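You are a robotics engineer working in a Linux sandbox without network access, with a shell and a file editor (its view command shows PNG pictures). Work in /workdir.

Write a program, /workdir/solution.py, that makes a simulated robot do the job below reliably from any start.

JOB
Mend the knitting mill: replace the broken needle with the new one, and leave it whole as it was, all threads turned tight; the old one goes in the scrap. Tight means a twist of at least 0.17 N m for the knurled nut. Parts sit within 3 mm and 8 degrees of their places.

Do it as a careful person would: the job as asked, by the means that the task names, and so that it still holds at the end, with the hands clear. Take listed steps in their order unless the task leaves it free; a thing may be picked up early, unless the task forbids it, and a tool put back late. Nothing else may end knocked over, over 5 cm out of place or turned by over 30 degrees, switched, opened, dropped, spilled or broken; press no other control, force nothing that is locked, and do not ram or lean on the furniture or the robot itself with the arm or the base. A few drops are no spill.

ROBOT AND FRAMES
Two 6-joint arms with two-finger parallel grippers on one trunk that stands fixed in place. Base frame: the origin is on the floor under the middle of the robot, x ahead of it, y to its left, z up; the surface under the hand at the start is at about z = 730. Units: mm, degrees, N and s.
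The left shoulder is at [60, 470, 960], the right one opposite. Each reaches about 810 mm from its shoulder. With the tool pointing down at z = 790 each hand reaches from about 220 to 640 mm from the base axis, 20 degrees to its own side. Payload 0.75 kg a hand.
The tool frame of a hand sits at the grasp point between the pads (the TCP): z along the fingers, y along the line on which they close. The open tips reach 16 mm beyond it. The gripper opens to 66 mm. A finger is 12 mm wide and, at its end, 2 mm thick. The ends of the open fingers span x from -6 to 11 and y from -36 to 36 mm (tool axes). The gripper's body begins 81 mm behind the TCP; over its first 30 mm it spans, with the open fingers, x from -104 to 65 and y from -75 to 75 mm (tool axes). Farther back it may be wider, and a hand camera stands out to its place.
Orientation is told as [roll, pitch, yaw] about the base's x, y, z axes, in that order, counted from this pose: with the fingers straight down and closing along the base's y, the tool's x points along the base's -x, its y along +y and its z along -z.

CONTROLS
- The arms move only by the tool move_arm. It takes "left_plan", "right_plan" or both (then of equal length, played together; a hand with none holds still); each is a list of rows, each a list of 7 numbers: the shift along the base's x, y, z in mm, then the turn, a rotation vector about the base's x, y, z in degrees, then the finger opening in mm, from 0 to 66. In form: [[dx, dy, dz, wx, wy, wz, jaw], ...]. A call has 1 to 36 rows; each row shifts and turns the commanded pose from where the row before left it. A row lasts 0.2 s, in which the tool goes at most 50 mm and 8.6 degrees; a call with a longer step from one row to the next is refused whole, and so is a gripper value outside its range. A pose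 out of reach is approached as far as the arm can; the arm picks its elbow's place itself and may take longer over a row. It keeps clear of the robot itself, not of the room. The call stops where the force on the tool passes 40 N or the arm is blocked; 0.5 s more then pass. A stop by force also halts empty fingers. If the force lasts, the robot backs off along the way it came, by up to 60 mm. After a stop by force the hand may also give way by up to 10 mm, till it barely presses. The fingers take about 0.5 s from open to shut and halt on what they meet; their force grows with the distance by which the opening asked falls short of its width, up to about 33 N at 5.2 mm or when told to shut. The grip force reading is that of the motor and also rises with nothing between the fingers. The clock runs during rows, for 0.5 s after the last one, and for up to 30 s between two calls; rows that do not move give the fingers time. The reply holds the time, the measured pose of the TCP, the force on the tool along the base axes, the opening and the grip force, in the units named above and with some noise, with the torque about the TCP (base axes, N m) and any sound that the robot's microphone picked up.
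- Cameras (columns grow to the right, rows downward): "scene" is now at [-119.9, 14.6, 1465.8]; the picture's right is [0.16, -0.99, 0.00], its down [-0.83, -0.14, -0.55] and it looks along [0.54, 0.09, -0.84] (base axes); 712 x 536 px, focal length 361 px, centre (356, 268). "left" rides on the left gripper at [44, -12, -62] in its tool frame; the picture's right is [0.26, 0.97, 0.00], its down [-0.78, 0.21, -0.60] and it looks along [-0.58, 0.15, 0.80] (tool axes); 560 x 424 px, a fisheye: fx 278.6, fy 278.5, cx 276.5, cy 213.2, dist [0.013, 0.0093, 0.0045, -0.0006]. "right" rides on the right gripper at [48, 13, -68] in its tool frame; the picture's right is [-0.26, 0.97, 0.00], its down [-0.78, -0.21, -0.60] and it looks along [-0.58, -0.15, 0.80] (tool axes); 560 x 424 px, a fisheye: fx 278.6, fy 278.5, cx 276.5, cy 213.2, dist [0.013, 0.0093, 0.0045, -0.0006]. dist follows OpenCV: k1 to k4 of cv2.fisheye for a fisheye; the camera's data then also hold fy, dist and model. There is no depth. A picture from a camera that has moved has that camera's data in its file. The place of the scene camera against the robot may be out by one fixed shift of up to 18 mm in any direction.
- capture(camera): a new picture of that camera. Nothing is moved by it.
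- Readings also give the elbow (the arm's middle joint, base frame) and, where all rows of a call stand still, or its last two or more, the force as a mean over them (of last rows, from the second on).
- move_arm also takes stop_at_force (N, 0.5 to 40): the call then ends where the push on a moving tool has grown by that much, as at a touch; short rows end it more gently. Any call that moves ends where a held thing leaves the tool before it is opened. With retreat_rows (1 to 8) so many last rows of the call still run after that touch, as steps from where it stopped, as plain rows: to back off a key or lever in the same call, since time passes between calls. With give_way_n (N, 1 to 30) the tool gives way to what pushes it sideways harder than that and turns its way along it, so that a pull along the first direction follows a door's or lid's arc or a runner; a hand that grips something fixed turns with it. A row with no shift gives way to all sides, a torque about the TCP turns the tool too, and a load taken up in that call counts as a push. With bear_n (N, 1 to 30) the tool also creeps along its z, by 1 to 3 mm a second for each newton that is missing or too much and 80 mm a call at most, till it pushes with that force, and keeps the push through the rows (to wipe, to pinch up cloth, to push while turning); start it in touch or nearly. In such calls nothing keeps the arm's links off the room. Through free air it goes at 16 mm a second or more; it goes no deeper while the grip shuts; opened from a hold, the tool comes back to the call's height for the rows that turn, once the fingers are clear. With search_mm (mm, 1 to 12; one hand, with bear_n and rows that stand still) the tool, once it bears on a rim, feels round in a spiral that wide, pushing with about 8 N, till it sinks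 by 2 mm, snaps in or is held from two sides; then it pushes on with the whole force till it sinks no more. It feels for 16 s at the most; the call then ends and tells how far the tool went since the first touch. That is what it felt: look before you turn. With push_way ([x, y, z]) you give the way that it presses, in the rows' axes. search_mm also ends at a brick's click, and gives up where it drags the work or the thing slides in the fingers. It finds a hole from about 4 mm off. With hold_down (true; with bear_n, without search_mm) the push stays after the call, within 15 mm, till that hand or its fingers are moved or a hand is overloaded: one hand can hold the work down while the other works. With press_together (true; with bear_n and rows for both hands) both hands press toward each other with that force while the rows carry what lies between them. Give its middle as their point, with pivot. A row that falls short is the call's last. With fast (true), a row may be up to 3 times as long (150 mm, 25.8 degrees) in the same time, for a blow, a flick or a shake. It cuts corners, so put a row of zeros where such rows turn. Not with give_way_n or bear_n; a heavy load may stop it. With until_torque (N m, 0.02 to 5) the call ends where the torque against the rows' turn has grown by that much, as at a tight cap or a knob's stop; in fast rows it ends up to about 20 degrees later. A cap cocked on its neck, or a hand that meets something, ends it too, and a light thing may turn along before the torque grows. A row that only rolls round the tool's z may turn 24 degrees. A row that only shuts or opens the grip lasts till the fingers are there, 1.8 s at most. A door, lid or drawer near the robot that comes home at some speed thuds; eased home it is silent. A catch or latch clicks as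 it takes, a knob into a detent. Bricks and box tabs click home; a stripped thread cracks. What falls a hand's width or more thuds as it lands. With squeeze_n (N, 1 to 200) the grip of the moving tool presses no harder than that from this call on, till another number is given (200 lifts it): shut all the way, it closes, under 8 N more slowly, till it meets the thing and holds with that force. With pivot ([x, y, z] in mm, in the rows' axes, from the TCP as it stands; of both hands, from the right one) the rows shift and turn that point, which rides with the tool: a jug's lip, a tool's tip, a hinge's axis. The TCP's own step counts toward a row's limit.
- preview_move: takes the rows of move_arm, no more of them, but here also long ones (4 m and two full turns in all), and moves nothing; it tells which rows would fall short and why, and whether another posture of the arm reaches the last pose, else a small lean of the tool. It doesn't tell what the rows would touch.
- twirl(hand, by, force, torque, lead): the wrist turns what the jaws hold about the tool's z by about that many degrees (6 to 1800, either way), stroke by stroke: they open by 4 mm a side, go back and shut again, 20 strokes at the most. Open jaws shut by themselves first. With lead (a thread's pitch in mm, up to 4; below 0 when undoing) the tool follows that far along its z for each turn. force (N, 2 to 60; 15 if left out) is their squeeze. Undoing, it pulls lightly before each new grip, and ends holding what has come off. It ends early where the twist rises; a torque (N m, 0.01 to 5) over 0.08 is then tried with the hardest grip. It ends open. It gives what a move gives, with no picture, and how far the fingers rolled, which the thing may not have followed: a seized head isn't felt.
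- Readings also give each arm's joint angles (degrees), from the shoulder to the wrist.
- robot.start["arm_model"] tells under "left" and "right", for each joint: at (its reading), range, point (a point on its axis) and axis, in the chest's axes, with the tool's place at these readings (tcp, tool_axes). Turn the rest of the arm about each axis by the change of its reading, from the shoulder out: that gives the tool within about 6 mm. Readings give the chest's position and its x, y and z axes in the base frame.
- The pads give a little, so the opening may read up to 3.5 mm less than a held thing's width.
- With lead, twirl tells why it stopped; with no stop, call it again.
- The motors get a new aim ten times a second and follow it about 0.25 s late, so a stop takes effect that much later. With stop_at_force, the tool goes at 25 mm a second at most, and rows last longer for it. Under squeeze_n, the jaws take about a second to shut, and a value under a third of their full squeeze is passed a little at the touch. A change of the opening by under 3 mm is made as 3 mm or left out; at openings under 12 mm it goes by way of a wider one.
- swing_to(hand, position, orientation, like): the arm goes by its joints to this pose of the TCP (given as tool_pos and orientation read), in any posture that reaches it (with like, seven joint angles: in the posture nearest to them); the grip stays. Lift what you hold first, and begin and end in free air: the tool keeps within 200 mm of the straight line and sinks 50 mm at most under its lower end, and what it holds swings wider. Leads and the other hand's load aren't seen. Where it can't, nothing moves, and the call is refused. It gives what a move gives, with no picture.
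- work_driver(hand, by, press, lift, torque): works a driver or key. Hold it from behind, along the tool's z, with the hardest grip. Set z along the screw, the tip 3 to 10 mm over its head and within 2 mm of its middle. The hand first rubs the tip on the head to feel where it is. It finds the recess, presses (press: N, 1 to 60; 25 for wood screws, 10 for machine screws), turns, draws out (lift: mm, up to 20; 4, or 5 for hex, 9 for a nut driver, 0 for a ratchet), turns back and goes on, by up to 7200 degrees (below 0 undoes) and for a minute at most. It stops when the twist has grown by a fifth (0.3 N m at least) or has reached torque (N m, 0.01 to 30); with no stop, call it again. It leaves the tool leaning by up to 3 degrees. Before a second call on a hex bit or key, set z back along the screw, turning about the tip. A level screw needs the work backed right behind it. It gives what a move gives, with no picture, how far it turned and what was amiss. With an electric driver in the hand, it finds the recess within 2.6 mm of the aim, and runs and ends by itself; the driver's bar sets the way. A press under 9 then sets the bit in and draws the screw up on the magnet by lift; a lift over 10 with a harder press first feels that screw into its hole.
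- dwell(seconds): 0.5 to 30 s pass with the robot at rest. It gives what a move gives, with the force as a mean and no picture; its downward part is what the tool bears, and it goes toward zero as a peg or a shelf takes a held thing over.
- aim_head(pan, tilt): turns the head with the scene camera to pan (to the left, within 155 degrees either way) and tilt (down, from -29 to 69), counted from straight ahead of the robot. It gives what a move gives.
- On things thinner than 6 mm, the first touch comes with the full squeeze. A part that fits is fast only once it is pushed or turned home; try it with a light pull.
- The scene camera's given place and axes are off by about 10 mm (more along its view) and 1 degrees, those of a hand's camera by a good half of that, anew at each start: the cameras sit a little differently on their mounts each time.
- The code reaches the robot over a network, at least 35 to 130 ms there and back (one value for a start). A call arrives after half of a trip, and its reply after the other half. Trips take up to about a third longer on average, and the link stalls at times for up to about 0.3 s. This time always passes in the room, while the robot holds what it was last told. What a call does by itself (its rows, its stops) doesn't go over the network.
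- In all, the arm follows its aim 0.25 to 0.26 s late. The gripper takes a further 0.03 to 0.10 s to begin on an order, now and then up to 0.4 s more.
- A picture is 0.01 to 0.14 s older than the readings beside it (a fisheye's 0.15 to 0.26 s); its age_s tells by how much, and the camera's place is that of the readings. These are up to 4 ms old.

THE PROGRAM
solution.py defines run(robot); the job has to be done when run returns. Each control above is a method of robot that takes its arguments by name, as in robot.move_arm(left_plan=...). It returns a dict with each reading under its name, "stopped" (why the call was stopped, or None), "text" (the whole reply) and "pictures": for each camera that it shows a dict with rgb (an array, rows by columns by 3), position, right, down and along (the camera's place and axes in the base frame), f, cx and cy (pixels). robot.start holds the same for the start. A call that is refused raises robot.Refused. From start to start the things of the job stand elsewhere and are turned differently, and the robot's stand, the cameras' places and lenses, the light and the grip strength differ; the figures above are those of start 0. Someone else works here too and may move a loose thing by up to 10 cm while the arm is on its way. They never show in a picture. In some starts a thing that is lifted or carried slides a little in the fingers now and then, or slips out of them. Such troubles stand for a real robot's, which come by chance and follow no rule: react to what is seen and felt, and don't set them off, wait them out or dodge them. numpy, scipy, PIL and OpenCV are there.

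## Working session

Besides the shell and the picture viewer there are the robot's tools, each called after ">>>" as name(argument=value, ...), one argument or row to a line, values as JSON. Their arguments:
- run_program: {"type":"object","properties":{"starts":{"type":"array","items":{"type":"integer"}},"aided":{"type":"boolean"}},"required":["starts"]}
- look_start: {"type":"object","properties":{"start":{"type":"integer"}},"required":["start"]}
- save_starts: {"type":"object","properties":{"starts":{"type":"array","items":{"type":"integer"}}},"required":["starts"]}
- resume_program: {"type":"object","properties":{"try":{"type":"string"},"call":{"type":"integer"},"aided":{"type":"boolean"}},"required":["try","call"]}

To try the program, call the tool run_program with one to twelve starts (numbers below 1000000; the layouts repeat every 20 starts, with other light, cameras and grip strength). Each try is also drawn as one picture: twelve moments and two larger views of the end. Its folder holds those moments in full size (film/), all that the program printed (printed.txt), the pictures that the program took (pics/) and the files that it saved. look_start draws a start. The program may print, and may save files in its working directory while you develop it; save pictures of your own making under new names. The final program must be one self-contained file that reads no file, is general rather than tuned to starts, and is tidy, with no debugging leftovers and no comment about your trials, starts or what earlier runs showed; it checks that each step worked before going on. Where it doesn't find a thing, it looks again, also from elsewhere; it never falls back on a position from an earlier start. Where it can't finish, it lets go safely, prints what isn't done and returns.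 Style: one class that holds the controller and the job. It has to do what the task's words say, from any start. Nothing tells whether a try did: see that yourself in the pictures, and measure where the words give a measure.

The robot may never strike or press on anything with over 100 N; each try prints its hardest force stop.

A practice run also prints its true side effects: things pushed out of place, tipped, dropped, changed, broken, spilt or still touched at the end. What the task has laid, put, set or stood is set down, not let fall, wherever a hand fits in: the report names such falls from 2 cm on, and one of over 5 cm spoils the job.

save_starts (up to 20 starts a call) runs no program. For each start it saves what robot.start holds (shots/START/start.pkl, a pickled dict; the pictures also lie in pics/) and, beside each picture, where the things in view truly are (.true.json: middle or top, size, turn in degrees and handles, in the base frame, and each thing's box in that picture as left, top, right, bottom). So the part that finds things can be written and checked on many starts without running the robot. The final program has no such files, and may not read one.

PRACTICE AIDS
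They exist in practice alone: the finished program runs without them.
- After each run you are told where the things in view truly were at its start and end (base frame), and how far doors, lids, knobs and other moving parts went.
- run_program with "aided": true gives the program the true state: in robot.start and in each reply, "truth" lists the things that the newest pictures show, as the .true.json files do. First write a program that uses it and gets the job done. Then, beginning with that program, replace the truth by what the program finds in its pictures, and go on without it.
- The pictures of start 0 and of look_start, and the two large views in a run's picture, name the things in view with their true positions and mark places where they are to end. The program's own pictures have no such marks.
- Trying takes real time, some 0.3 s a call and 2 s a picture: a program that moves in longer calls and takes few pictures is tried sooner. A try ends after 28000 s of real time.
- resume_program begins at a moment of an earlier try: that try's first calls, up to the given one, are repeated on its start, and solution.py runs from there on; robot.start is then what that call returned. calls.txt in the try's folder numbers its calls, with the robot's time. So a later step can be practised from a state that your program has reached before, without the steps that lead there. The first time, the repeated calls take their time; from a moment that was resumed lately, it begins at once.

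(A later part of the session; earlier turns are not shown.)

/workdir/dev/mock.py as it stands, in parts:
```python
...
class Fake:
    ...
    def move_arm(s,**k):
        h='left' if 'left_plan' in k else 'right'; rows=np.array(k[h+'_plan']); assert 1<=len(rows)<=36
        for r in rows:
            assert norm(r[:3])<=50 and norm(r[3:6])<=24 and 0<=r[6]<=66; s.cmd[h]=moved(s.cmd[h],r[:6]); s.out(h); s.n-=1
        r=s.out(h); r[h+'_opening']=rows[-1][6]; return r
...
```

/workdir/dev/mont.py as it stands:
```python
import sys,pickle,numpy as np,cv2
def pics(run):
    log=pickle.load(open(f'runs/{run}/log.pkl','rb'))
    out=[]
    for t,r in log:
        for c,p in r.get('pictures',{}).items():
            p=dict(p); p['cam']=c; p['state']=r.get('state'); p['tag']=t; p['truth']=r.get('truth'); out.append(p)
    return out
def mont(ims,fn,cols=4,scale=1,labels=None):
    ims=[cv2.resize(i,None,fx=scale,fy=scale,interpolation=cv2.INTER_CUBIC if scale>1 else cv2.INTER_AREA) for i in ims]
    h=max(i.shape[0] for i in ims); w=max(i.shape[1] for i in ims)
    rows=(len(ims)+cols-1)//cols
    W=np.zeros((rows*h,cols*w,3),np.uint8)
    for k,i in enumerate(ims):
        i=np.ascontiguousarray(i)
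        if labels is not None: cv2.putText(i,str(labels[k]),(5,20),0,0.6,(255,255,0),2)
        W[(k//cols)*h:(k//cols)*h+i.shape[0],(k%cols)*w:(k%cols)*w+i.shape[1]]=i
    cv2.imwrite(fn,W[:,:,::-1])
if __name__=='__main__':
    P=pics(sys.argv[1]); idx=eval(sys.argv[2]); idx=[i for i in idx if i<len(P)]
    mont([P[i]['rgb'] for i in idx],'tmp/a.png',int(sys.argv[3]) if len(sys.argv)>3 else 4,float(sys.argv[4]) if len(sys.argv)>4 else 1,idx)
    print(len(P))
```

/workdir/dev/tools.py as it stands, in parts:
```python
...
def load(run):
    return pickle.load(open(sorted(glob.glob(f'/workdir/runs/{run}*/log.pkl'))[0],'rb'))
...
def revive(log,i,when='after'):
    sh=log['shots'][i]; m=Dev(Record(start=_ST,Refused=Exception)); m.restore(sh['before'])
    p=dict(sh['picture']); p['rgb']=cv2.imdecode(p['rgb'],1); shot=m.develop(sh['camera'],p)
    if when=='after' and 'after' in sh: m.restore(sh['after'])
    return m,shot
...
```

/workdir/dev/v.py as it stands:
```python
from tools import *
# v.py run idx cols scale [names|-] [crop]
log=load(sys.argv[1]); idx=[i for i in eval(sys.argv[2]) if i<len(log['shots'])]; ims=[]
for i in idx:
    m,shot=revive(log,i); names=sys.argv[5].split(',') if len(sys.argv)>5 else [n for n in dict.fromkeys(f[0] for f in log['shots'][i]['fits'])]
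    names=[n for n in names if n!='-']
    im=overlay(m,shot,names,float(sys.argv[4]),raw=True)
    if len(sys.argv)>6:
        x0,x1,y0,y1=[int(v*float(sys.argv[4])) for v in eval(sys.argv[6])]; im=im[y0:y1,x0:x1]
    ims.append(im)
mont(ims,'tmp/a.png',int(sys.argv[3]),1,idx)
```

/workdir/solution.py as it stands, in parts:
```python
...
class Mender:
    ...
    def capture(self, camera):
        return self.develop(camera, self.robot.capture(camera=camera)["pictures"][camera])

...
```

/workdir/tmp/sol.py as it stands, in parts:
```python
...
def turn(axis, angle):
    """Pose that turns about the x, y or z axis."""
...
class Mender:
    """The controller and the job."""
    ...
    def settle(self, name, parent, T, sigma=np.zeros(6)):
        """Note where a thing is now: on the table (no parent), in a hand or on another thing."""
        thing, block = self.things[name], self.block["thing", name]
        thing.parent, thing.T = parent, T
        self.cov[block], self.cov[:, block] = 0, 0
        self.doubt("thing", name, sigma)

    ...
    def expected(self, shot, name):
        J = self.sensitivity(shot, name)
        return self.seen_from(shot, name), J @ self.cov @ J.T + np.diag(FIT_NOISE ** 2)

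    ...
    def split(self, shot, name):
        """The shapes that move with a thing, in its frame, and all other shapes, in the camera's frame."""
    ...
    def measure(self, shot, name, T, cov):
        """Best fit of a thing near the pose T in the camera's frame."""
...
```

```bash
cd /workdir && ls runs/037_start318; sed -n 146,200p runs/037_start318/notes.txt | cut -c1-170; python dev/v.py 037_start318 "[54,55,56,62]" 2 1.5 -
```

```text
calls.txt
film
film.png
log.pkl
notes.txt
printed.txt
solution.py
265  892   sink 0.0 [-0.2 -1.3  1.3 -0.1 -0.1  0.3] [1.8, 2.4, 6.3]
266  894   sink 0.0 [ 0.   2.9 -0.2  0.2 -0.4 -0.3] [-15.1, 3.6, 10.0]
270  899 == mark scrap_needle old needle t 533.6
273  908 pic 54 right stand True 0.89 0.85 [ 9.8 -3.5  0.7 -0.1 -0.   1.3]
273  908 grip right new needle [  0.  -1.  60.  -6.  -6. -90.] [29. 43. 75. -3. 54. 21.]
275  911 pic 55 right stand True 0.85 0.72 [-0.4 -0.1 -0.3  0.   0.  -0.1]
279  917   draw -0.0 [ 0.7 -0.9  4.  -0.3  0.2  0.1] [5.1, 2.5, -6.3] 7.0
280  918   draw -0.0 [-1.6 -0.8 12.7 -0.2  0.5  0. ] [5.8, 3.5, -6.8] 7.0
281  920   draw -0.0 [ 1.  -0.3 22.2 -0.3  0.1  0.4] [-1.3, -0.7, -8.5] 7.0
282  921   draw -0.0 [ 0.7  0.2 28.1 -0.  -0.   0. ] [16.3, 8.1, -5.1] 7.0
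285  933 pic 56 right mill True 0.84 0.71 [-3.1 -1.3 -1.5 -0.   0.2 -2.8]
285  933 pic 56 right new needle False 0.45 0.22 [ 0.  0. -0.  0. -0.  0.]
285  933 TROUBLE Trouble("the new needle isn't where it was") ['fit_needle', 'seat', 'enter', 'look']
285  933 == mark trouble t 565.1
286  935   draw -0.0 [ 1.3  0.6 55.1  0.  -0.3 -0.1] [0.3, -0.9, -8.0] 7.0
287  936   draw -0.0 [-0.   1.4 66.4  0.1 -0.1  0.3] [-1.1, -1.5, -7.7] 7.0
288  938   draw -0.0 [ 1.2  1.5 77.8  0.1 -0.3 -0.1] [0.6, -0.2, -9.2] 7.0
289  939   draw -0.0 [ 0.9  1.  83.4 -0.1 -0.2 -0. ] [-1.2, 0.2, -8.9] 7.0
291  947 pic 57 scene mill True 0.76 0.66 [-2.3 -2.   0.1 -0.  -0.  -0.9]
291  947 pic 57 scene tray True 0.81 0.97 [  2.3 -12.7  -0.3   0.    0.    1. ]
291  947 pic 57 scene stand True 0.82 1.04 [-8.5  0.6 -0.1  0.  -0.   0.3]
291  947 == mark recovered t 575.7
293  955 pic 58 right mill True 0.87 0.71 [ 0.2  0.  -0.2  0.  -0.  -0.1]
293  956 pic 58 right new needle True 0.5 0.31 [ 1.1  3.   0.4  4.2 -0.7 -0.3]
295  959 pic 59 right mill True 0.85 0.71 [ 0.1  0.2 -0.  -0.  -0.   0. ]
295  959 pic 59 right new needle True 0.56 0.37 [ 0.1 -0.1 -0.  -0.  -0.1 -0. ]
298  964 sink new needle (22, 2, 28) [-0.5  0.4 31.6  0.1 -0.   0.1]
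299  966   sink 0.0 [-0.6 -1.3 27.6 -0.2  0.   0.1] [3.7, 5.1, 11.9]
300  969   sink 0.0 [-1.1 -2.8 27.6 -0.6  0.2 -0.1] [1.8, 2.5, 12.9]
301  972   sink 2.0 [-1.5 -3.3 27.6 -0.8  0.4 -0.2] [3.8, 7.2, 18.6]
303  975 pic 60 right mill True 0.86 0.71 [-0.  -0.1 -0.  -0.  -0.  -0. ]
303  976 pic 60 right new needle True 0.53 0.37 [ 0.2 -0.1  0.8 -0.1 -0.2  0.2]
303  976 sink new needle (22, 2, 28) [-0.3  0.1 30.6  0.1 -0.1  0.1]
304  978   sink 0.0 [-1.8 -2.8 28.3 -0.5  0.3  0.2] [1.7, 1.1, 12.1]
305  982   sink 0.0 [-2.1 -4.9 28.1 -1.1  0.6  0.1] [4.4, 6.9, 16.2]
306  984   sink 2.0 [-2.2 -4.9 28.1 -1.1  0.6 -0.1] [4.4, 9.0, 18.5]
308  988 pic 61 right mill True 0.84 0.72 [ 0.  0. -0. -0.  0. -0.]
308  988 pic 61 right new needle True 0.49 0.35 [-0.5 -0.6  0.8 -0.5  0.4  1.1]
311  993 sink new needle (22, 2, 28) [ 0.  -0.7 33.1 -0.2  0.   0.1]
312  995   sink 0.0 [-0.4 -0.5 27.5  0.1 -0.1 -0.1] [0.5, 2.7, 6.7]
313  997   sink 0.0 [ 0.1 -0.9 26.6 -0.2 -0.2 -0.3] [-0.4, 0.1, 11.0]
314 1000   sink 2.0 [ 0.7 -0.1 19.9  0.1 -0.2  0. ] [2.5, 3.7, 4.9]
314 1000 sink new needle (1, 4, 28) [ 0.3  0.5 19.9  0.1 -0.2  0. ]
315 1004   sink 0.0 [-0.1  0.1 13.7 -0.1  0.2 -0. ] [1.5, 2.4, 6.0]
316 1007   sink 0.0 [-0.4  0.   6.8 -0.1  0.1  0. ] [-0.6, 3.1, 4.5]
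317 1010   sink 0.0 [-0.4  0.2  1.1 -0.  -0.  -0.1] [-0.1, 2.0, 7.5]
321 1018 pic 62 right mill True 0.78 0.67 [-0.1 -0.   0.  -0.  -0.   0. ]
321 1018 pic 62 right new needle True 0.37 0.39 [ 0.4 -0.1  0.2 -0.1  0.5 -0.1]
321 1018 == mark fit_needle new needle t 614.3
321 1019 grip left ring [ 57.  48.  28.  -0.  -0. -50.] [-41.  34. 103.   0.  43. -24.]
324 1026 pic 63 left ring True 0.69 0.72 [-1.5  1.4 -2.1  0.3  0.1 -0. ]
330 1034   draw -0.0 [ 0.   0.7  3.3  0.  -0.   0.1] [8.3, -8.0, -9.2] 5.0
331 1035   draw -0.0 [-0.6 -1.3  7.1 -0.1 -0.  -0.3] [-2.0, 2.4, -8.9] 5.0
332 1036   draw -0.0 [-0.6  0.3 11.8 -0.1  0.   0.2] [10.1, -9.5, -7.9] 5.0
335 1046 pic 64 left mill True 0.78 0.63 [-0.9  0.8  1.5 -0.1  0.1 -0.1]
```

View /workdir/tmp/a.png

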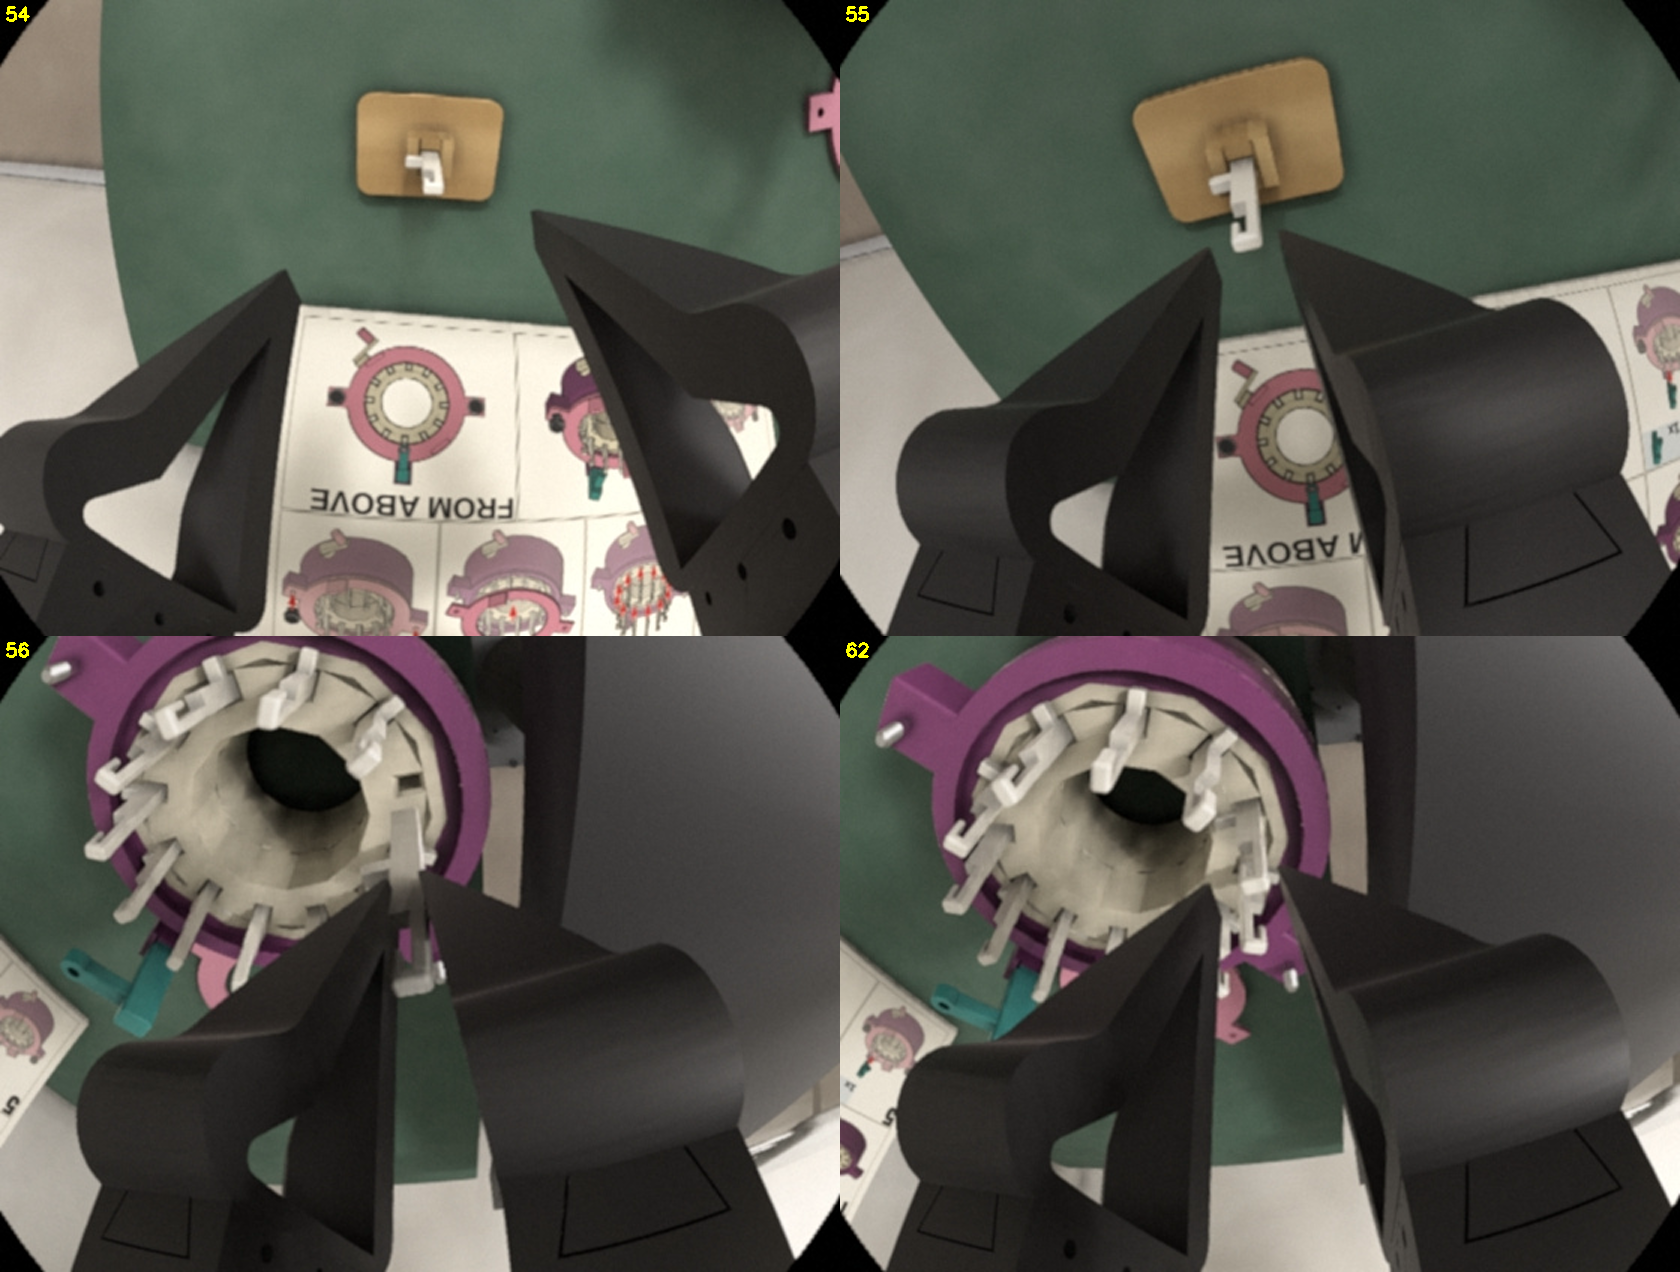

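```bash
cd /workdir && cat > dev/t66.py <<'EOF'
from tools import *
runs=sorted(glob.glob('runs/03[67]_*/log.pkl'))
for r in runs[int(sys.argv[1])::2]:
    run=r.split('/')[1]; log=load(run)
    n0=[x[1] for x in log['marks'] if x[0].startswith('scrap_needle')]
    n1=[x[1] for x in log['marks'] if x[0].startswith('fit_needle')]
    if not n0 or not n1: continue
    out=[]
    for i,sh in enumerate(log['shots']):
        if not (n0[0]<sh['n']<=n1[0]) or sh['camera']=='scene' or 'after' not in sh: continue
        m,shot=revive(log,i); th=m.things['new needle']
        if th.T is None: continue
        T0=th.T.copy(); res=[]
        for yaw in (0,180):
            m.settle('new needle',th.parent,T0@turn('z',yaw),[.5,.5,.5,1,1,1])
            f=Mender.measure(m,shot,'new needle',*m.expected(shot,'new needle')); res.append((f.share,f.score,f.count))
        out.append('%s %.2f/%.2f %.2f/%.2f'%(th.parent[0],res[0][0],res[1][0],res[0][1],res[1][1]))
    print(run[-3:],' | '.join(out),flush=True)
EOF
(python dev/t66.py 0 > tmp/o0.txt 2>&1 &  python dev/t66.py 1 > tmp/o1.txt 2>&1; wait); sort tmp/o0.txt tmp/o1.txt | cut -c1-220
```

```text
300 s 1.00/0.62 1.26/0.85 | s 0.93/0.67 0.91/0.69 | r 0.90/0.75 0.62/0.57 | r 0.88/0.84 0.55/0.57 | m 0.94/0.71 0.59/0.27
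301 s 1.00/0.91 1.33/1.32 | s 0.97/0.67 0.83/0.43 | r 0.90/0.68 0.72/0.35 | r 0.92/0.76 0.74/0.47 | m 0.98/0.69 0.74/0.56
302 s 1.00/0.85 1.27/1.10 | s 0.97/0.78 1.10/0.69 | r 0.55/0.39 0.42/0.21 | r 0.57/0.42 0.44/0.23 | m 0.58/0.34 0.38/0.22
303 s 0.98/0.67 1.01/0.69 | s 0.99/0.73 0.95/0.53 | r 0.61/0.41 0.41/0.19 | r 0.61/0.33 0.38/0.18 | m 0.73/0.42 0.38/0.29
304 s 1.00/0.71 1.27/0.77 | s 0.95/0.73 1.02/0.87 | r 0.91/0.69 0.45/0.33 | r 0.92/0.73 0.48/0.34 | m 0.85/0.85 0.46/0.45
305 s 1.00/0.65 1.10/0.72 | s 1.00/0.90 0.92/0.83 | r 0.68/0.56 0.36/0.30 | r 0.66/0.54 0.36/0.32 | m 0.86/0.88 0.53/0.52
306 s 1.00/0.69 1.29/0.94 | s 0.96/0.70 0.96/0.80 | r 0.75/0.58 0.36/0.30 | r 0.66/0.56 0.37/0.30 | m 0.75/0.68 0.44/0.43
307 s 1.00/0.62 1.17/0.91 | s 0.99/0.91 0.91/0.82 | r 0.61/0.50 0.35/0.34 | r 0.67/0.56 0.32/0.30 | m 0.86/0.85 0.46/0.47
308 s 0.96/0.65 1.30/0.88 | s 0.99/0.69 0.98/0.68 | r 0.71/0.62 0.53/0.37 | r 0.91/0.77 0.53/0.42 | r 0.92/0.71 0.52/0.43 | m 0.92/0.68 0.43/0.23
309 s 1.00/0.76 1.16/0.92 | s 0.98/0.93 0.94/0.83 | r 0.65/0.54 0.30/0.27 | r 0.76/0.63 0.32/0.30 | m 0.93/0.86 0.50/0.49
310 s 1.00/0.66 1.10/0.76 | s 0.90/0.66 0.76/0.45 | r 0.89/0.62 0.49/0.19 | r 0.88/0.54 0.52/0.24 | m 0.95/0.72 0.61/0.46
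311 s 0.94/0.65 1.21/0.93 | s 1.00/0.96 0.91/0.80 | r 0.65/0.51 0.25/0.28 | r 0.69/0.60 0.32/0.32 | m 0.87/0.90 0.42/0.44
312 s 1.00/0.70 1.24/0.87 | s 0.90/0.67 0.91/0.67 | r 0.90/0.74 0.49/0.39 | r 0.96/0.75 0.56/0.40 | m 0.94/0.71 0.36/0.25
313 s 0.98/0.62 1.12/0.77 | s 0.98/0.68 1.24/0.79 | r 0.38/0.28 0.24/0.10 | r 0.63/0.42 0.27/0.14 | m 0.63/0.45 0.47/0.29
314 s 0.98/0.73 1.12/0.90 | s 0.99/0.82 0.89/0.78 | r 0.70/0.55 0.31/0.24 | r 0.70/0.55 0.28/0.19 | r 0.71/0.60 0.31/0.22 | m 0.84/0.83 0.40/0.41
315 s 0.98/0.62 1.17/0.82 | s 0.95/0.72 1.05/0.90 | r 0.81/0.74 0.47/0.41 | r 0.80/0.70 0.42/0.39 | m 0.81/0.79 0.50/0.48
316 s 1.00/0.65 1.32/1.05 | s 0.99/0.69 0.96/0.70 | r 0.91/0.72 0.59/0.45 | r 0.94/0.75 0.65/0.49 | m 0.95/0.73 0.45/0.25
317 s 1.00/0.79 1.17/0.94 | s 0.93/0.67 0.89/0.74 | r 0.75/0.60 0.34/0.25 | r 0.75/0.59 0.35/0.27 | r 0.79/0.58 0.37/0.24 | m 0.84/0.75 0.48/0.48
318 s 0.76/0.98 0.90/1.23 | s 0.71/1.00 0.56/0.96 | r 0.43/0.51 0.20/0.37 | r 0.53/0.59 0.33/0.41 | r 0.48/0.56 0.37/0.41 | r 0.51/0.61 0.36/0.42 | r 0.54/0.66 0.37/0.46 | m 0.41/0.56 0.38/0.34
319 s 0.96/0.67 1.27/0.93 | s 0.97/0.69 0.92/0.48 | r 0.96/0.91 0.85/0.82 | l 0.35/0.35 0.47/0.46 | r 0.96/0.79 0.88/0.62 | l 0.73/0.62 0.57/0.39 | l 0.90/0.71 0.63/0.48 | m 1.00/0.70 0.64/0.36
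322 s 0.97/0.69 1.27/0.98 | s 0.99/0.78 1.08/0.63 | r 0.53/0.32 0.44/0.22 | r 0.60/0.42 0.45/0.27 | m 0.84/0.51 0.37/0.27
327 s 0.93/0.63 1.22/0.88 | s 0.98/0.98 0.93/0.88 | r 0.58/0.48 0.36/0.31 | r 0.68/0.59 0.33/0.31 | m 0.89/1.00 0.46/0.50
331 s 0.95/0.57 1.26/0.83 | s 0.96/0.80 1.03/0.88 | r 0.72/0.57 0.37/0.23 | r 0.78/0.62 0.36/0.23 | m 0.84/0.78 0.42/0.40
342 s 1.00/0.73 1.27/1.05 | s 0.94/0.78 1.04/0.63 | r 0.63/0.45 0.41/0.20 | r 0.53/0.37 0.41/0.21 | m 0.69/0.42 0.44/0.34
```

```bash
cd /workdir && sed -n 28,112p runs/037_start318/notes.txt | cut -c1-150; cat dev/t65.py
```

```text
 45  199 pic 11 left mill True 0.68 0.61 [-0.2 -0.1 -0.3 -0.   0.   0. ]
 45  199 pic 11 left guide True 0.77 0.69 [-0.1 -0.1 -0.1 -0.   0.1 -0. ]
 46  201 sink guide (15, 2, 20) [-0.2 -0.3 23.5 -0.   0.  -0.1]
 47  202   sink 0.0 [-2.3  0.3 18.1  0.   0.2 -0.1] [2.6, -3.2, 6.1]
 48  204   sink 0.0 [-1.9  0.8 16.6  0.   0.1 -0.2] [0.2, 2.2, 4.1]
 49  208   sink 0.0 [-2.   0.5 16.2  0.   0.1  0.1] [-6.2, 9.6, 5.0]
 50  211   sink 2.0 [-2.   0.2 16.2 -0.1  0.1 -0. ] [-7.6, 12.0, 8.5]
 52  216 pic 12 left mill True 0.69 0.57 [-0.1 -0.1 -0.  -0.   0.   0. ]
 52  217 pic 12 left guide True 0.75 0.71 [-0.  -0.3 -0.  -0.2  0.1 -0.3]
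 53  219 sink guide (15, 2, 20) [ 0.2  0.  23.5 -0.1 -0.1  0.2]
 54  220   sink 0.0 [-1.9 -1.3 18.4 -0.   0.5 -0. ] [3.4, -5.1, 4.9]
 55  221   sink 0.0 [-2.   0.3 16.8  0.1  0.5 -0. ] [4.7, -4.1, 4.7]
 56  224   sink 0.0 [-1.8 -0.1 15.4  0.   0.1  0.1] [-13.3, 20.1, 1.7]
 56  224 sink guide (1, 2, 20) [-1.8 -0.1 15.4  0.   0.1  0.1]
 57  227   sink 0.0 [-2.1 -0.3 15.4 -0.1  0.2  0.1] [5.7, -5.0, 14.9]
 58  230   sink 2.0 [-2.3 -0.5 15.3 -0.1  0.5 -0. ] [-3.1, 6.5, 14.7]
 62  238 pic 13 left mill True 0.79 0.72 [ 0.   0.3  0.1  0.   0.  -0. ]
 62  238 pic 13 left guide True 0.98 0.81 [-0.2  0.3  0.4  0.5  0.4  1. ]
 62  238 == mark turn_guide_aside guide t 121.2
 64  241 pic 14 left mill True 0.77 0.7 [-1.3 -0.8  0.3 -0.   0.  -0. ]
 68  262 pic 15 left mill True 0.8 0.49 [-32.6   2.7   0.1  -0.1  -0.1   3.8]
 68  262 TROUBLE Trouble('the mill has moved') ['undo_nut', 'regrip']
 68  262 == mark trouble t 130.7
 73  280 pic 16 scene mill True 0.77 0.74 [-0.5 -1.6  0.3  0.1 -0.1  0.9]
 73  280 pic 16 scene tray True 0.88 0.98 [ 0.2 -0.2 -0.3  0.   0.   0. ]
 73  281 pic 16 scene stand True 0.74 0.88 [-0.  -0.1 -0.2  0.  -0.   0.4]
 75  286 pic 17 left mill True 0.78 0.71 [ 2.7 -2.1  0.5 -0.  -0.   1.6]
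 75  286 pic 17 left left nut True 0.89 0.66 [-0.4 -0.1 -0.7 -0.1 -0.3  0. ]
 75  286 == mark recovered t 151.3
 75  286 grip left left nut [  0.   0.  24.  -0.  -0. -60.] [-72.  32.  85.   0.  63. -53.]
 77  291 pic 18 left mill True 0.71 0.63 [ 2.2  1.1  0.3 -0.1  0.  -0.1]
 86  326 pic 19 left mill True 0.82 0.66 [-12.6   6.2   0.2  -0.    0.   -9.4]
 88  329 pic 20 left mill True 0.76 0.72 [-0.4 -0.6 -0.1  0.1 -0.  -0. ]
 92  345 pic 21 left mill True 0.82 0.55 [-18.8   3.1  -0.4   0.   -0.1   9.6]
 92  345 TROUBLE Trouble('the mill has moved') ['undo_nut', 'regrip']
 92  345 == mark trouble t 182.3
 97  362 pic 22 scene mill True 0.78 0.73 [-0.9 -0.6  0.   0.  -0.1  0.5]
 97  362 pic 22 scene tray True 0.88 0.97 [ 0.1 -0.1 -0.2  0.   0.   0. ]
 97  362 pic 22 scene stand True 0.77 0.9 [-0.  -0.1 -0.1  0.  -0.   0.2]
 99  367 pic 23 left mill True 0.8 0.75 [ 2.7 -2.2  0.6 -0.   0.   2. ]
 99  367 pic 23 left left nut True 0.89 1.03 [-0.3  0.1  0.6 -0.2 -0.2 -0. ]
 99  367 == mark recovered t 201.9
 99  367 grip left left nut [  0.   0.  24.  -0.  -0. -60.] [-73.  34.  82.   1.  64. -57.]
101  371 pic 24 left mill True 0.7 0.62 [ 0.7  0.5 -0.  -0.1  0.   0. ]
110  401 pic 25 left mill True 0.79 0.63 [-16.    7.9  -0.3   0.   -0.   -6.9]
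113  409 pic 26 right mill True 0.9 0.75 [-3.3  0.1 -0.8 -0.3 -0.  -0.1]
117  414 pic 27 right mill True 0.74 0.68 [-0.5 -0.   0.1 -0.1  0.  -0. ]
119  432   roll at [ -1.8  94.8 113.4] 21.6 -165:-0.13
122  439 pic 28 right mill True 0.78 0.67 [-0.3  0.3 -0.1 -0.   0.   0.5]
126  457   roll at [ -0.3  94.2 116.3] 21.6 -165:-0.09
129  463 pic 29 right mill True 0.81 0.71 [ 0.3  0.1 -0.  -0.   0.   0. ]
132  479   roll at [  0.2  94.7 116.6] 21.6 -164:-0.11
135  488 pic 30 right mill True 0.8 0.69 [-0.4  0.4 -0.  -0.   0.  -0.4]
138  504   roll at [ -0.9  93.6 117.6] 21.6 -164:-0.10
141  509 pic 31 right mill True 0.8 0.68 [-0.1  0.1  0.   0.  -0.   0. ]
143  525   roll at [ -1.3  93.4 118.3] 21.6 -165:-0.03
146  530 pic 32 right mill True 0.81 0.73 [-0.4 -0.2 -0.  -0.   0.   0.1]
149  545   roll at [  0.8  94.9 119.4] 21.6 -164:-0.05
152  554 pic 33 right mill True 0.8 0.69 [ 0.   0.2 -0.  -0.   0.  -0.3]
156  570   roll at [  1.8  94.7 120.6] 21.6 -165:-0.03
157  572   draw -0.0 [-0.1 -0.3  4.9 -0.  -0.  -0. ] [0.2, 0.3, -8.6] 21.6
158  573   draw -0.0 [-0.1 -0.3  9.5 -0.1  0.  -0. ] [0.7, -2.3, -9.3] 21.6
161  584 pic 34 right left nut True 1.0 0.58 [ 0.6  0.3 -0.3  0.2 -0.4  0. ]
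162  586 sink left nut (-2, 0) [-0.9 -1.2  6.6 -0.3  0.3 -0.3]
163  588   sink 0.0 [ 0.9 -0.6  1.  -0.1 -0.2 -0.4] [-2.4, -2.4, 8.9]
164  589   sink 0.0 [ 1.1  2.5  1.1  0.4 -0.3 -0.3] [-10.8, -8.6, 9.0]
168  594 pic 35 right left nut True 0.87 0.75 [-0.4  0.6  0.1  0.  -0.   0. ]
168  594 == mark undo_nut left nut t 340.9
170  601 pic 36 right mill True 0.86 0.74 [ 1.8  0.9  1.   0.1 -0.1 -0.7]
174  606 pic 37 right mill True 0.68 0.51 [ 0.7  0.4  0.5  0.1 -0.1 -0.1]
176  623   roll at [ -0.  -94.4 113.2] 21.6 -165:0.02
179  629 pic 38 right mill True 0.66 0.52 [-0.5  0.1  0.1  0.  -0.  -0.1]
182  646   roll at [ -0.2 -94.2 116.1] 21.6 -165:0.00
185  652 pic 39 right mill True 0.66 0.53 [-0.1  0.3  0.1  0.  -0.  -0.1]
187  668   roll at [ -0.8 -94.7 116.7] 21.6 -165:-0.14
190  674 pic 40 right mill True 0.66 0.54 [-0.3 -0.4  0.   0.  -0.  -0.1]
192  688   roll at [  0.1 -94.1 117.5] 21.6 -164:-0.11
195  694 pic 41 right mill True 0.67 0.53 [ 0.   0.1 -0.   0.   0.   0. ]
197  709   roll at [  0.2 -94.4 118.6] 21.6 -165:0.00
200  715 pic 42 right mill True 0.69 0.55 [-0.2 -0.1  0.   0.   0.   0. ]
202  730   roll at [  0.1 -94.1 119.7] 21.6 -165:-0.10
205  737 pic 43 right mill True 0.66 0.54 [ 0.2  0.   0.   0.  -0.   0. ]
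207  752   roll at [  0.3 -94.1 120. ] 21.6 -164:-0.10
208  755   draw -0.0 [ 0.2  0.3  6.9 -0.1  0.1  0.2] [1.9, 3.5, -6.1] 21.6
209  756   draw -0.0 [ 1.   0.1 15.   0.2 -0.1  0. ] [-2.4, -1.9, -7.8] 21.6
import sys; sys.path.insert(0,'/workdir/dev')
from tools import *
log=load(sys.argv[1])
for i in eval(sys.argv[2]):
    for w in ('before','after'):
        m,shot=revive(log,i,w); h=shot.camera
        print(i,w,untwist(inv(m.where('mill'))@m.where(h)@DOWN).round(1),'tilt',np.degrees(m.where(h)[:2,2]).round(1),untwist(m.where('mill')).round(1))
for mv in log['moves']:
    if mv['n'] in eval(sys.argv[3]): print(mv['n'],'want-q',(mv['want']-mv['q']).round(2),'cmd-q',(mv['cmd']-mv['q']).round(2),'q-q0',(mv['q']-mv['q0']).round(1),mv['way'],mv['sag'][:,1:3].round(2).tolist())
```

```bash
cd /workdir && cat dev/t63.py; python dev/t63.py 037_start318 63 68 | cut -c1-200;  python dev/t63.py 037_start318 87 92 | cut -c1-200; python dev/t65.py 037_start318 "[14,15,20,21,27,37]" "[65,89]" | cut -c1-200; python dev/v.py 037_start318 "[14,15,20,21]" 2 1.4 -
```

```text
import sys,re; sys.path.insert(0,'dev')
from tools import *
log=load(sys.argv[1]); a,b=int(sys.argv[2]),int(sys.argv[3])
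for n,name,kw,r in log['calls']:
    if a<=n<=b and name!='capture':
        h='left' if 'left_plan' in kw or kw.get('hand')=='left' else 'right'
        T=pose(r[h+'_tool_pos'],Rotation.from_euler('xyz',r[h+'_orientation'],degrees=True).as_matrix())@DOWN
        rows=np.array(kw.get(h+'_plan',np.zeros((1,7))))
        o=re.search(r'row (\d+): (.{12}).*short by (.*) degrees',r['text'])
        print(n,h[0],len(rows),rows[:,:6].sum(0).round(0),T[:3,3].round(0),np.round(r[h+'_orientation']),'w',round(inverse(h,T)[5]),'o',round(r[h+'_opening']),'fx',round(put(T,corners_of(finger_shape(r[h+'_opening'])[::3]))[:,0].min()),'px',round(put(T,corners_of(palm_shape()))[:,0].min()),(o.group(1),o.group(3)) if o else '')
63 l 10 [-131.   20.  -46.   10.    6.   -1.] [241.  46. 887.] [ -3.   1. -50.] w -14 o 38 fx 197 px 169 
65 l 8 [ -1.   1. -46.   0.   0.   0.] [239.  48. 841.] [ -3.   2. -50.] w -14 o 38 fx 195 px 168 
66 l 4 [0. 0. 0. 0. 0. 0.] [239.  48. 841.] [ -3.   2. -50.] w -14 o 38 fx 195 px 168 
67 l 10 [   0.    0.    0.  -11.   -3. -178.] [243.  51. 837.] [  3.  -2. 132.] w 165 o 38 fx 200 px 161 
87 l 14 [ -7.   9. -23.   0.  -0. -39.] [233.  33. 884.] [ -3.   2. -54.] w -12 o 38 fx 188 px 160 
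89 l 8 [  3.   0. -44.   0.   0.   1.] [235.  32. 841.] [ -3.   2. -54.] w -12 o 38 fx 190 px 162 
90 l 4 [0. 0. 0. 0. 0. 0.] [235.  32. 841.] [ -3.   2. -54.] w -12 o 38 fx 190 px 162 
91 l 10 [   0.    0.    0.  -10.   -3. -177.] [242.  36. 837.] [  2.  -2. 131.] w 164 o 37 fx 199 px 160 
14 before [ -0.4  91.4 161.7  -0.4  -0.4 -89.9] tilt [ 0.3 -0.4] [298.5 -36.  730.    0.    0.   35.7]
14 after [  0.6  92.1 161.5  -0.3  -0.4 -89.9] tilt [ 0.3 -0.3] [297.1 -35.8 730.    0.    0.   35.9]
15 before [  4.5  94.2 110.6   0.1  -0.5  91.7] tilt [-0.   0.5] [297.1 -35.8 730.    0.    0.   35.9]
15 after [ 43.1  88.7 110.6   0.2  -0.6  87.9] tilt [-0.1  0.5] [269.  -52.7 730.    0.    0.   39.6]
20 before [ -0.7  94.7 157.5   0.5  -0.3 -90.2] tilt [0.3 0.4] [286.9 -54.8 730.    0.   -0.   32. ]
20 after [ -0.2  95.5 157.4   0.4  -0.3 -90.2] tilt [0.4 0.3] [286.9 -55.5 730.    0.   -0.   32. ]
21 before [  8.7  93.1 110.3  -0.5  -0.5  94.7] tilt [0.5 0.4] [286.9 -55.5 730.    0.   -0.   32. ]
21 after [ 42.2  84.1 110.7  -0.5  -0.4  85.1] tilt [0.5 0.3] [269.2 -62.6 730.    0.   -0.   41.6]
27 before [  -2.    94.3  113.     1.    -0.7 -128.9] tilt [0.9 0.4] [284.  -69.8 730.    0.   -0.   36.7]
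27 after [  -1.7   94.1  113.1    1.    -0.6 -128.8] tilt [0.8 0.5] [283.7 -69.6 730.    0.   -0.   36.7]
37 before [   0.1  -93.   112.7    0.1    0.2 -149.5] tilt [-0.1  0.1] [282.7 -68.2 730.    0.   -0.   36. ]
37 after [  -0.3  -93.2  112.4   -0.     0.2 -149.4] tilt [-0.1  0.1] [282.9 -67.9 730.    0.   -0.   36. ]
65 want-q [ 0.15  0.19 -0.11 -0.22  0.11  0.22] cmd-q [-0.07 -0.06 -0.21 -0.26  0.18  0.26] q-q0 [-0.2  3.7  3.4  0.  -6.9 -0.1] [-1.  1.  1. -1. -1.  1.] [[0.08, -0.06], [-0.03, -0.16]]
89 want-q [-0.08 -0.18  0.44  0.1  -0.56  0.12] cmd-q [ 0.11 -0.4   0.43  0.   -0.68 -0.17] q-q0 [ 0.1  3.9  2.2 -0.2 -6.  -0.2] [ 1.  1.  1. -1. -1. -1.] [[0.24, -0.3], [0.01, -0.07]]
```

View /workdir/tmp/a.png

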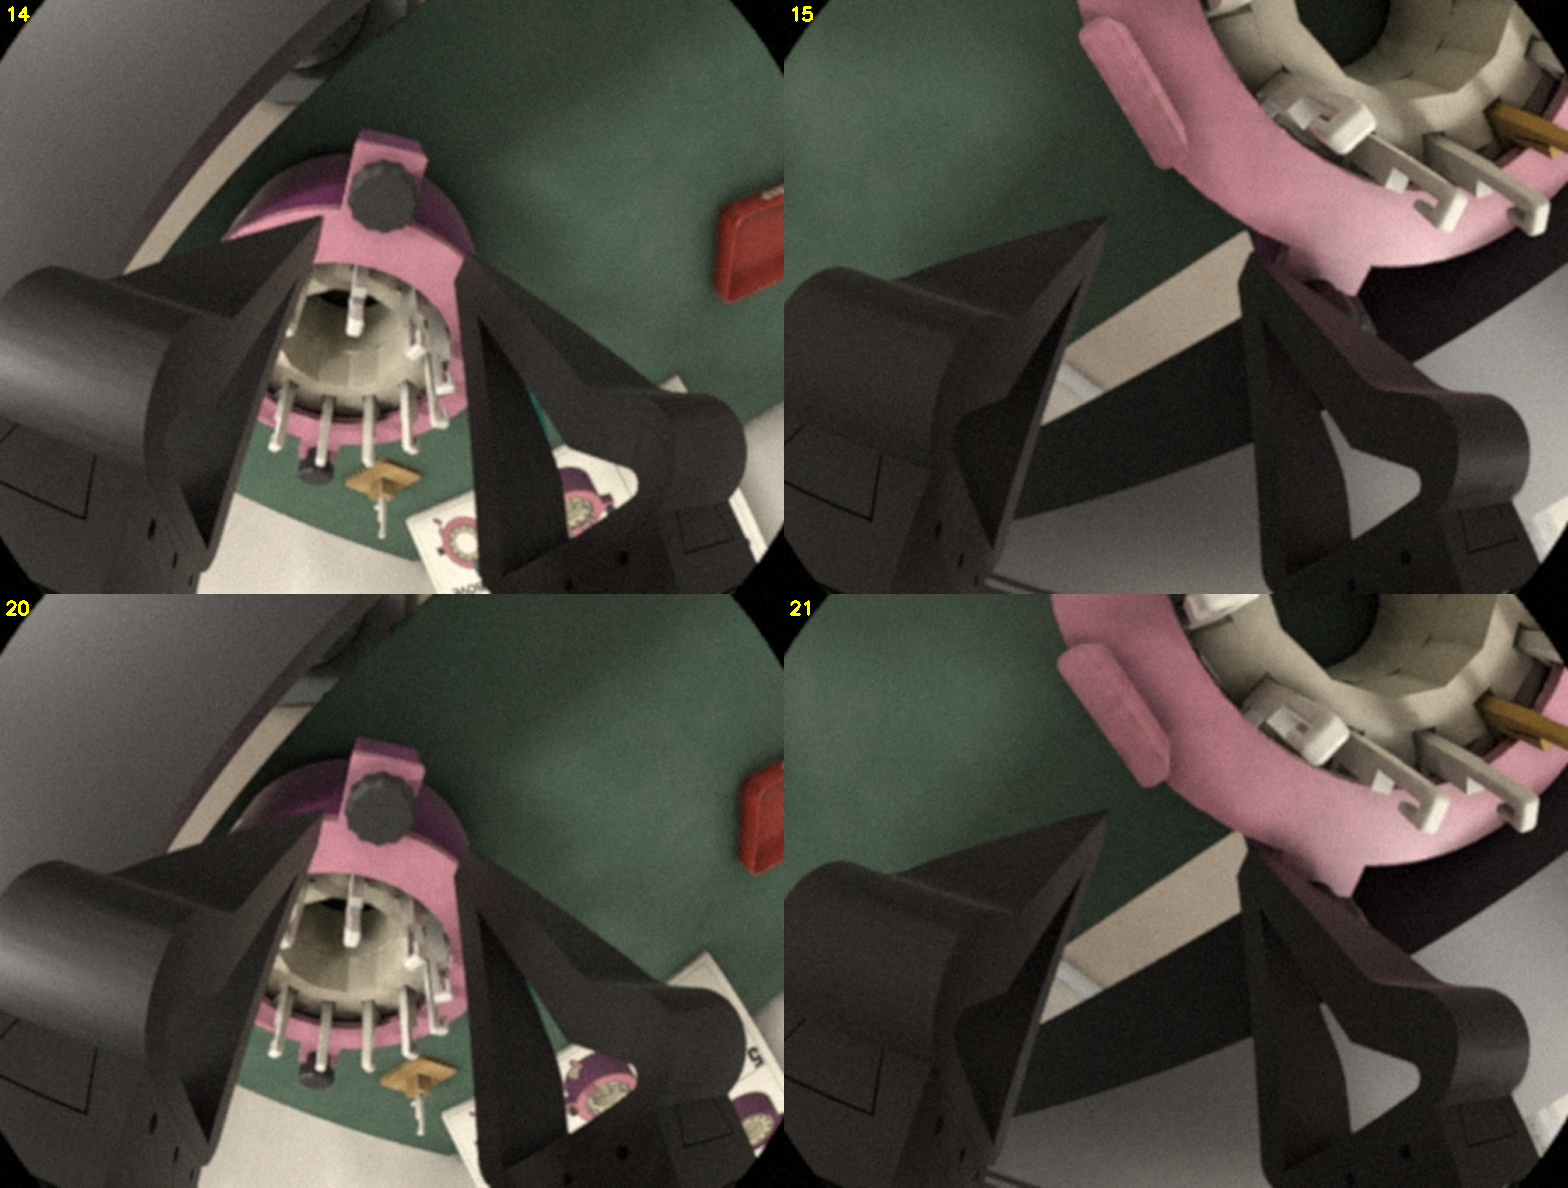

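```bash
cd /workdir && python - <<'EOF'
import sys; sys.path.insert(0,'dev')
from tools import *
log=load('037_start318')
for n,name,kw,r in log['calls']:
    if n in (65,66,67): print(n,kw if n==67 else '', r['left_contact_force'], r['left_moment'], r['left_finger_force'])
rows=[c for c in log['calls'] if c[0]==67][0][2]['left_plan']
open('solution.py','w').write('''
import cv2
def run(robot):
    rows=%r
    for i,row in enumerate(rows[:8]):
        cv2.imwrite(f"s{i}.png", robot.capture(camera="left")["pictures"]["left"]["rgb"][...,::-1])
        r=robot.move_arm(left_plan=[row,[0]*6+[38]])
        print(i,r["left_tool_pos"],r["left_contact_force"],r["left_moment"],r["left_opening"],[(t["name"],t.get("centre") or t.get("top")) for t in r.get("truth",[]) if "nut" in t["name"]])
    cv2.imwrite("s8.png", robot.capture(camera="left")["pictures"]["left"]["rgb"][...,::-1])
'''%rows)
EOF
grep -n "^ *6[4-8]" runs/037_start318/calls.txt | cut -c1-120; grep -n "sink ring" -A4 runs/037_start318/notes.txt | head -8 | cut -c1-120
```

```text
65  [2.7, -2.6, 5.8] [0.34, 0.08, -0.01] 0.1
66  [2.2, -3.0, 4.7] [0.34, 0.12, 0.0] 0.1
67 {'left_plan': [[-0.0, 0.0, -0.0, -1.3, -0.4, -22.3, 38.0], [-0.0, 0.0, -0.0, -1.4, -0.4, -22.3, 38.0], [-0.0, 0.0, -0.0, -1.3, -0.4, -22.3, 38.0], [-0.0, 0.0, -0.0, -1.3, -0.3, -22.3, 38.0], [-0.0, 0.0, -0.0, -1.4, -0.4, -22.3, 38.0], [-0.0, 0.0, -0.0, -1.3, -0.4, -22.3, 38.0], [-0.0, 0.0, -0.0, -1.3, -0.4, -22.3, 38.0], [-0.0, 0.0, -0.0, -1.4, -0.4, -22.3, 38.0], [0.0, 0.0, 0.0, 0.0, 0.0, 0.0, 38.0], [0.0, 0.0, 0.0, 0.0, 0.0, 0.0, 38.0]]} [3.1, 1.7, 2.9] [0.27, 0.05, -0.01] 0.1
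64:64 124.3 s capture
65:65 126.8 s move_arm
66:66 128.2 s move_arm
67:67 130.7 s move_arm
68:68 130.8 s capture
132:243  837 sink ring (-2, 0) [-0.2  0.4  6.4 -0.1  0.  -0.2]
133-244  838   sink 0.0 [-0.8  2.9 -1.2  0.6  0.3 -0.2] [-8.7, 7.9, 5.8]
134-248  843 pic 50 left ring True 0.69 0.71 [ 0.2  0.1 -1.4  0.2  0.1 -0.4]
135-248  843 == mark take_ring_off ring t 494.6
136-248  845 grip left old needle [  0.   0.  58.  37.  -0. 176.] [-81.  51.  55.  25.  74. -93.]
--
204:342 1057 sink ring (7, 2, 15) [ 0.1  0.3 19.   0.1  0.   0. ]
205-343 1059   sink 0.0 [-0.1  0.2 11.3  0.1 -0.   0.1] [2.0, -4.0, 4.3]
```

>>> resume_program(
  try="037_start318",
  call=66,
  aided=true,
)

```text
start 318: the program ran to its end; ended at 137 s after 17 calls; force stops 0; side effects: mill nut0 is still touched; picture: runs/038_start318/film.png
truly, at the start (base frame, mm): knitting mill middle [293.0, -32.0, 779.0], turned -53.0 degrees; needle middle [323.0, -77.0, 816.0], turned -53.0 degrees; needle middle [340.0, -55.0, 816.0], turned -23.0 degrees; needle middle [344.0, -27.0, 816.0], turned 7.0 degrees; needle middle [333.0, -1.0, 816.0], turned 37.0 degrees; needle middle [311.0, 16.0, 816.0], turned 67.0 degrees; needle middle [283.0, 20.0, 816.0], turned 97.0 degrees; needle middle [258.0, 9.0, 816.0], turned 127.0 degrees; needle middle [240.0, -13.0, 816.0], turned 157.0 degrees; needle middle [532.0, -215.0, 774.0], turned -79.0 degrees; needle middle [247.0, -67.0, 816.0], turned -143.0 degrees; needle middle [269.0, -84.0, 816.0], turned -113.0 degrees; needle middle [297.0, -87.0, 816.0], turned -83.0 degrees; needle ring middle [290.0, -34.0, 828.0], turned -53.0 degrees; yarn guide middle [355.0, 15.0, 825.0], turned -53.0 degrees; knurled nut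 middle [233.0, 41.0, 830.0], turned -53.0 degrees
truly, at the end (base frame, mm): knitting mill middle [283.0, -35.0, 779.0], turned -41.0 degrees; needle middle [321.0, -73.0, 816.0], turned -41.0 degrees; needle middle [333.0, -48.0, 816.0], turned -11.0 degrees; needle middle [332.0, -20.0, 816.0], turned 19.0 degrees; needle middle [316.0, 3.0, 816.0], turned 49.0 degrees; needle middle [291.0, 15.0, 816.0], turned 79.0 degrees; needle middle [263.0, 13.0, 816.0], turned 109.0 degrees; needle middle [240.0, -2.0, 816.0], turned 139.0 degrees; needle middle [228.0, -28.0, 816.0], turned 169.0 degrees; needle middle [532.0, -215.0, 774.0], turned -79.0 degrees; needle middle [245.0, -79.0, 816.0], turned -131.0 degrees; needle middle [271.0, -90.0, 816.0], turned -101.0 degrees; needle middle [298.0, -89.0, 816.0], turned -71.0 degrees; needle ring middle [281.0, -38.0, 828.0], turned -41.0 degrees; yarn guide middle [357.0, 26.0, 826.0], turned 50.0 degrees; knurled nut middle [210.0, 24.0, 831.0], turned 16.0 degrees
0 [237.9, 48.7, 837.7] [-1.9, 2.9, 2.0] [0.0, -0.11, 0.0] 37.8 [('knurled nut', [235.0, 42.0, 830.0])]
1 [237.9, 48.7, 837.5] [3.8, -5.5, 3.2] [0.27, 0.21, 0.07] 37.8 [('knurled nut', [235.0, 42.0, 830.0])]
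2 [238.2, 50.6, 837.4] [0.0, 4.8, 5.3] [-0.03, 0.11, 0.21] 37.2 [('knurled nut', [231.0, 37.0, 830.0])]
3 [239.6, 51.8, 836.9] [-4.1, 11.9, 2.9] [-0.28, -0.04, 0.2] 37.2 [('knurled nut', [227.0, 32.0, 830.0])]
4 [241.4, 52.2, 837.0] [2.6, 2.1, 4.0] [0.35, 0.14, 0.11] 37.2 [('knurled nut', [224.0, 27.0, 830.0])]
5 [247.0, 55.3, 836.7] [5.2, 5.7, 3.4] [0.62, 0.38, 0.52] 37.0 [('knurled nut', [222.0, 28.0, 829.0])]
6 [248.2, 55.5, 837.4] [4.1, 6.7, 6.5] [0.26, 0.42, 0.2] 36.7 [('knurled nut', [214.0, 26.0, 829.0])]
7 [246.1, 50.5, 838.7] [2.7, 4.6, 3.3] [-0.02, 0.08, 0.07] 37.2 [('knurled nut', [210.0, 24.0, 831.0])]
```

```bash
cd /workdir && python - <<'EOF'
import sys,glob; sys.path.insert(0,'dev')
from tools import *
fs=sorted(glob.glob('runs/038_start318/**/s?.png',recursive=True))
mont([cv2.imread(f)[...,::-1] for f in fs],'tmp/a.png',3,1,list(range(len(fs))))
EOF
rm -rf runs/038*/pics
```

```text
(no output)
```

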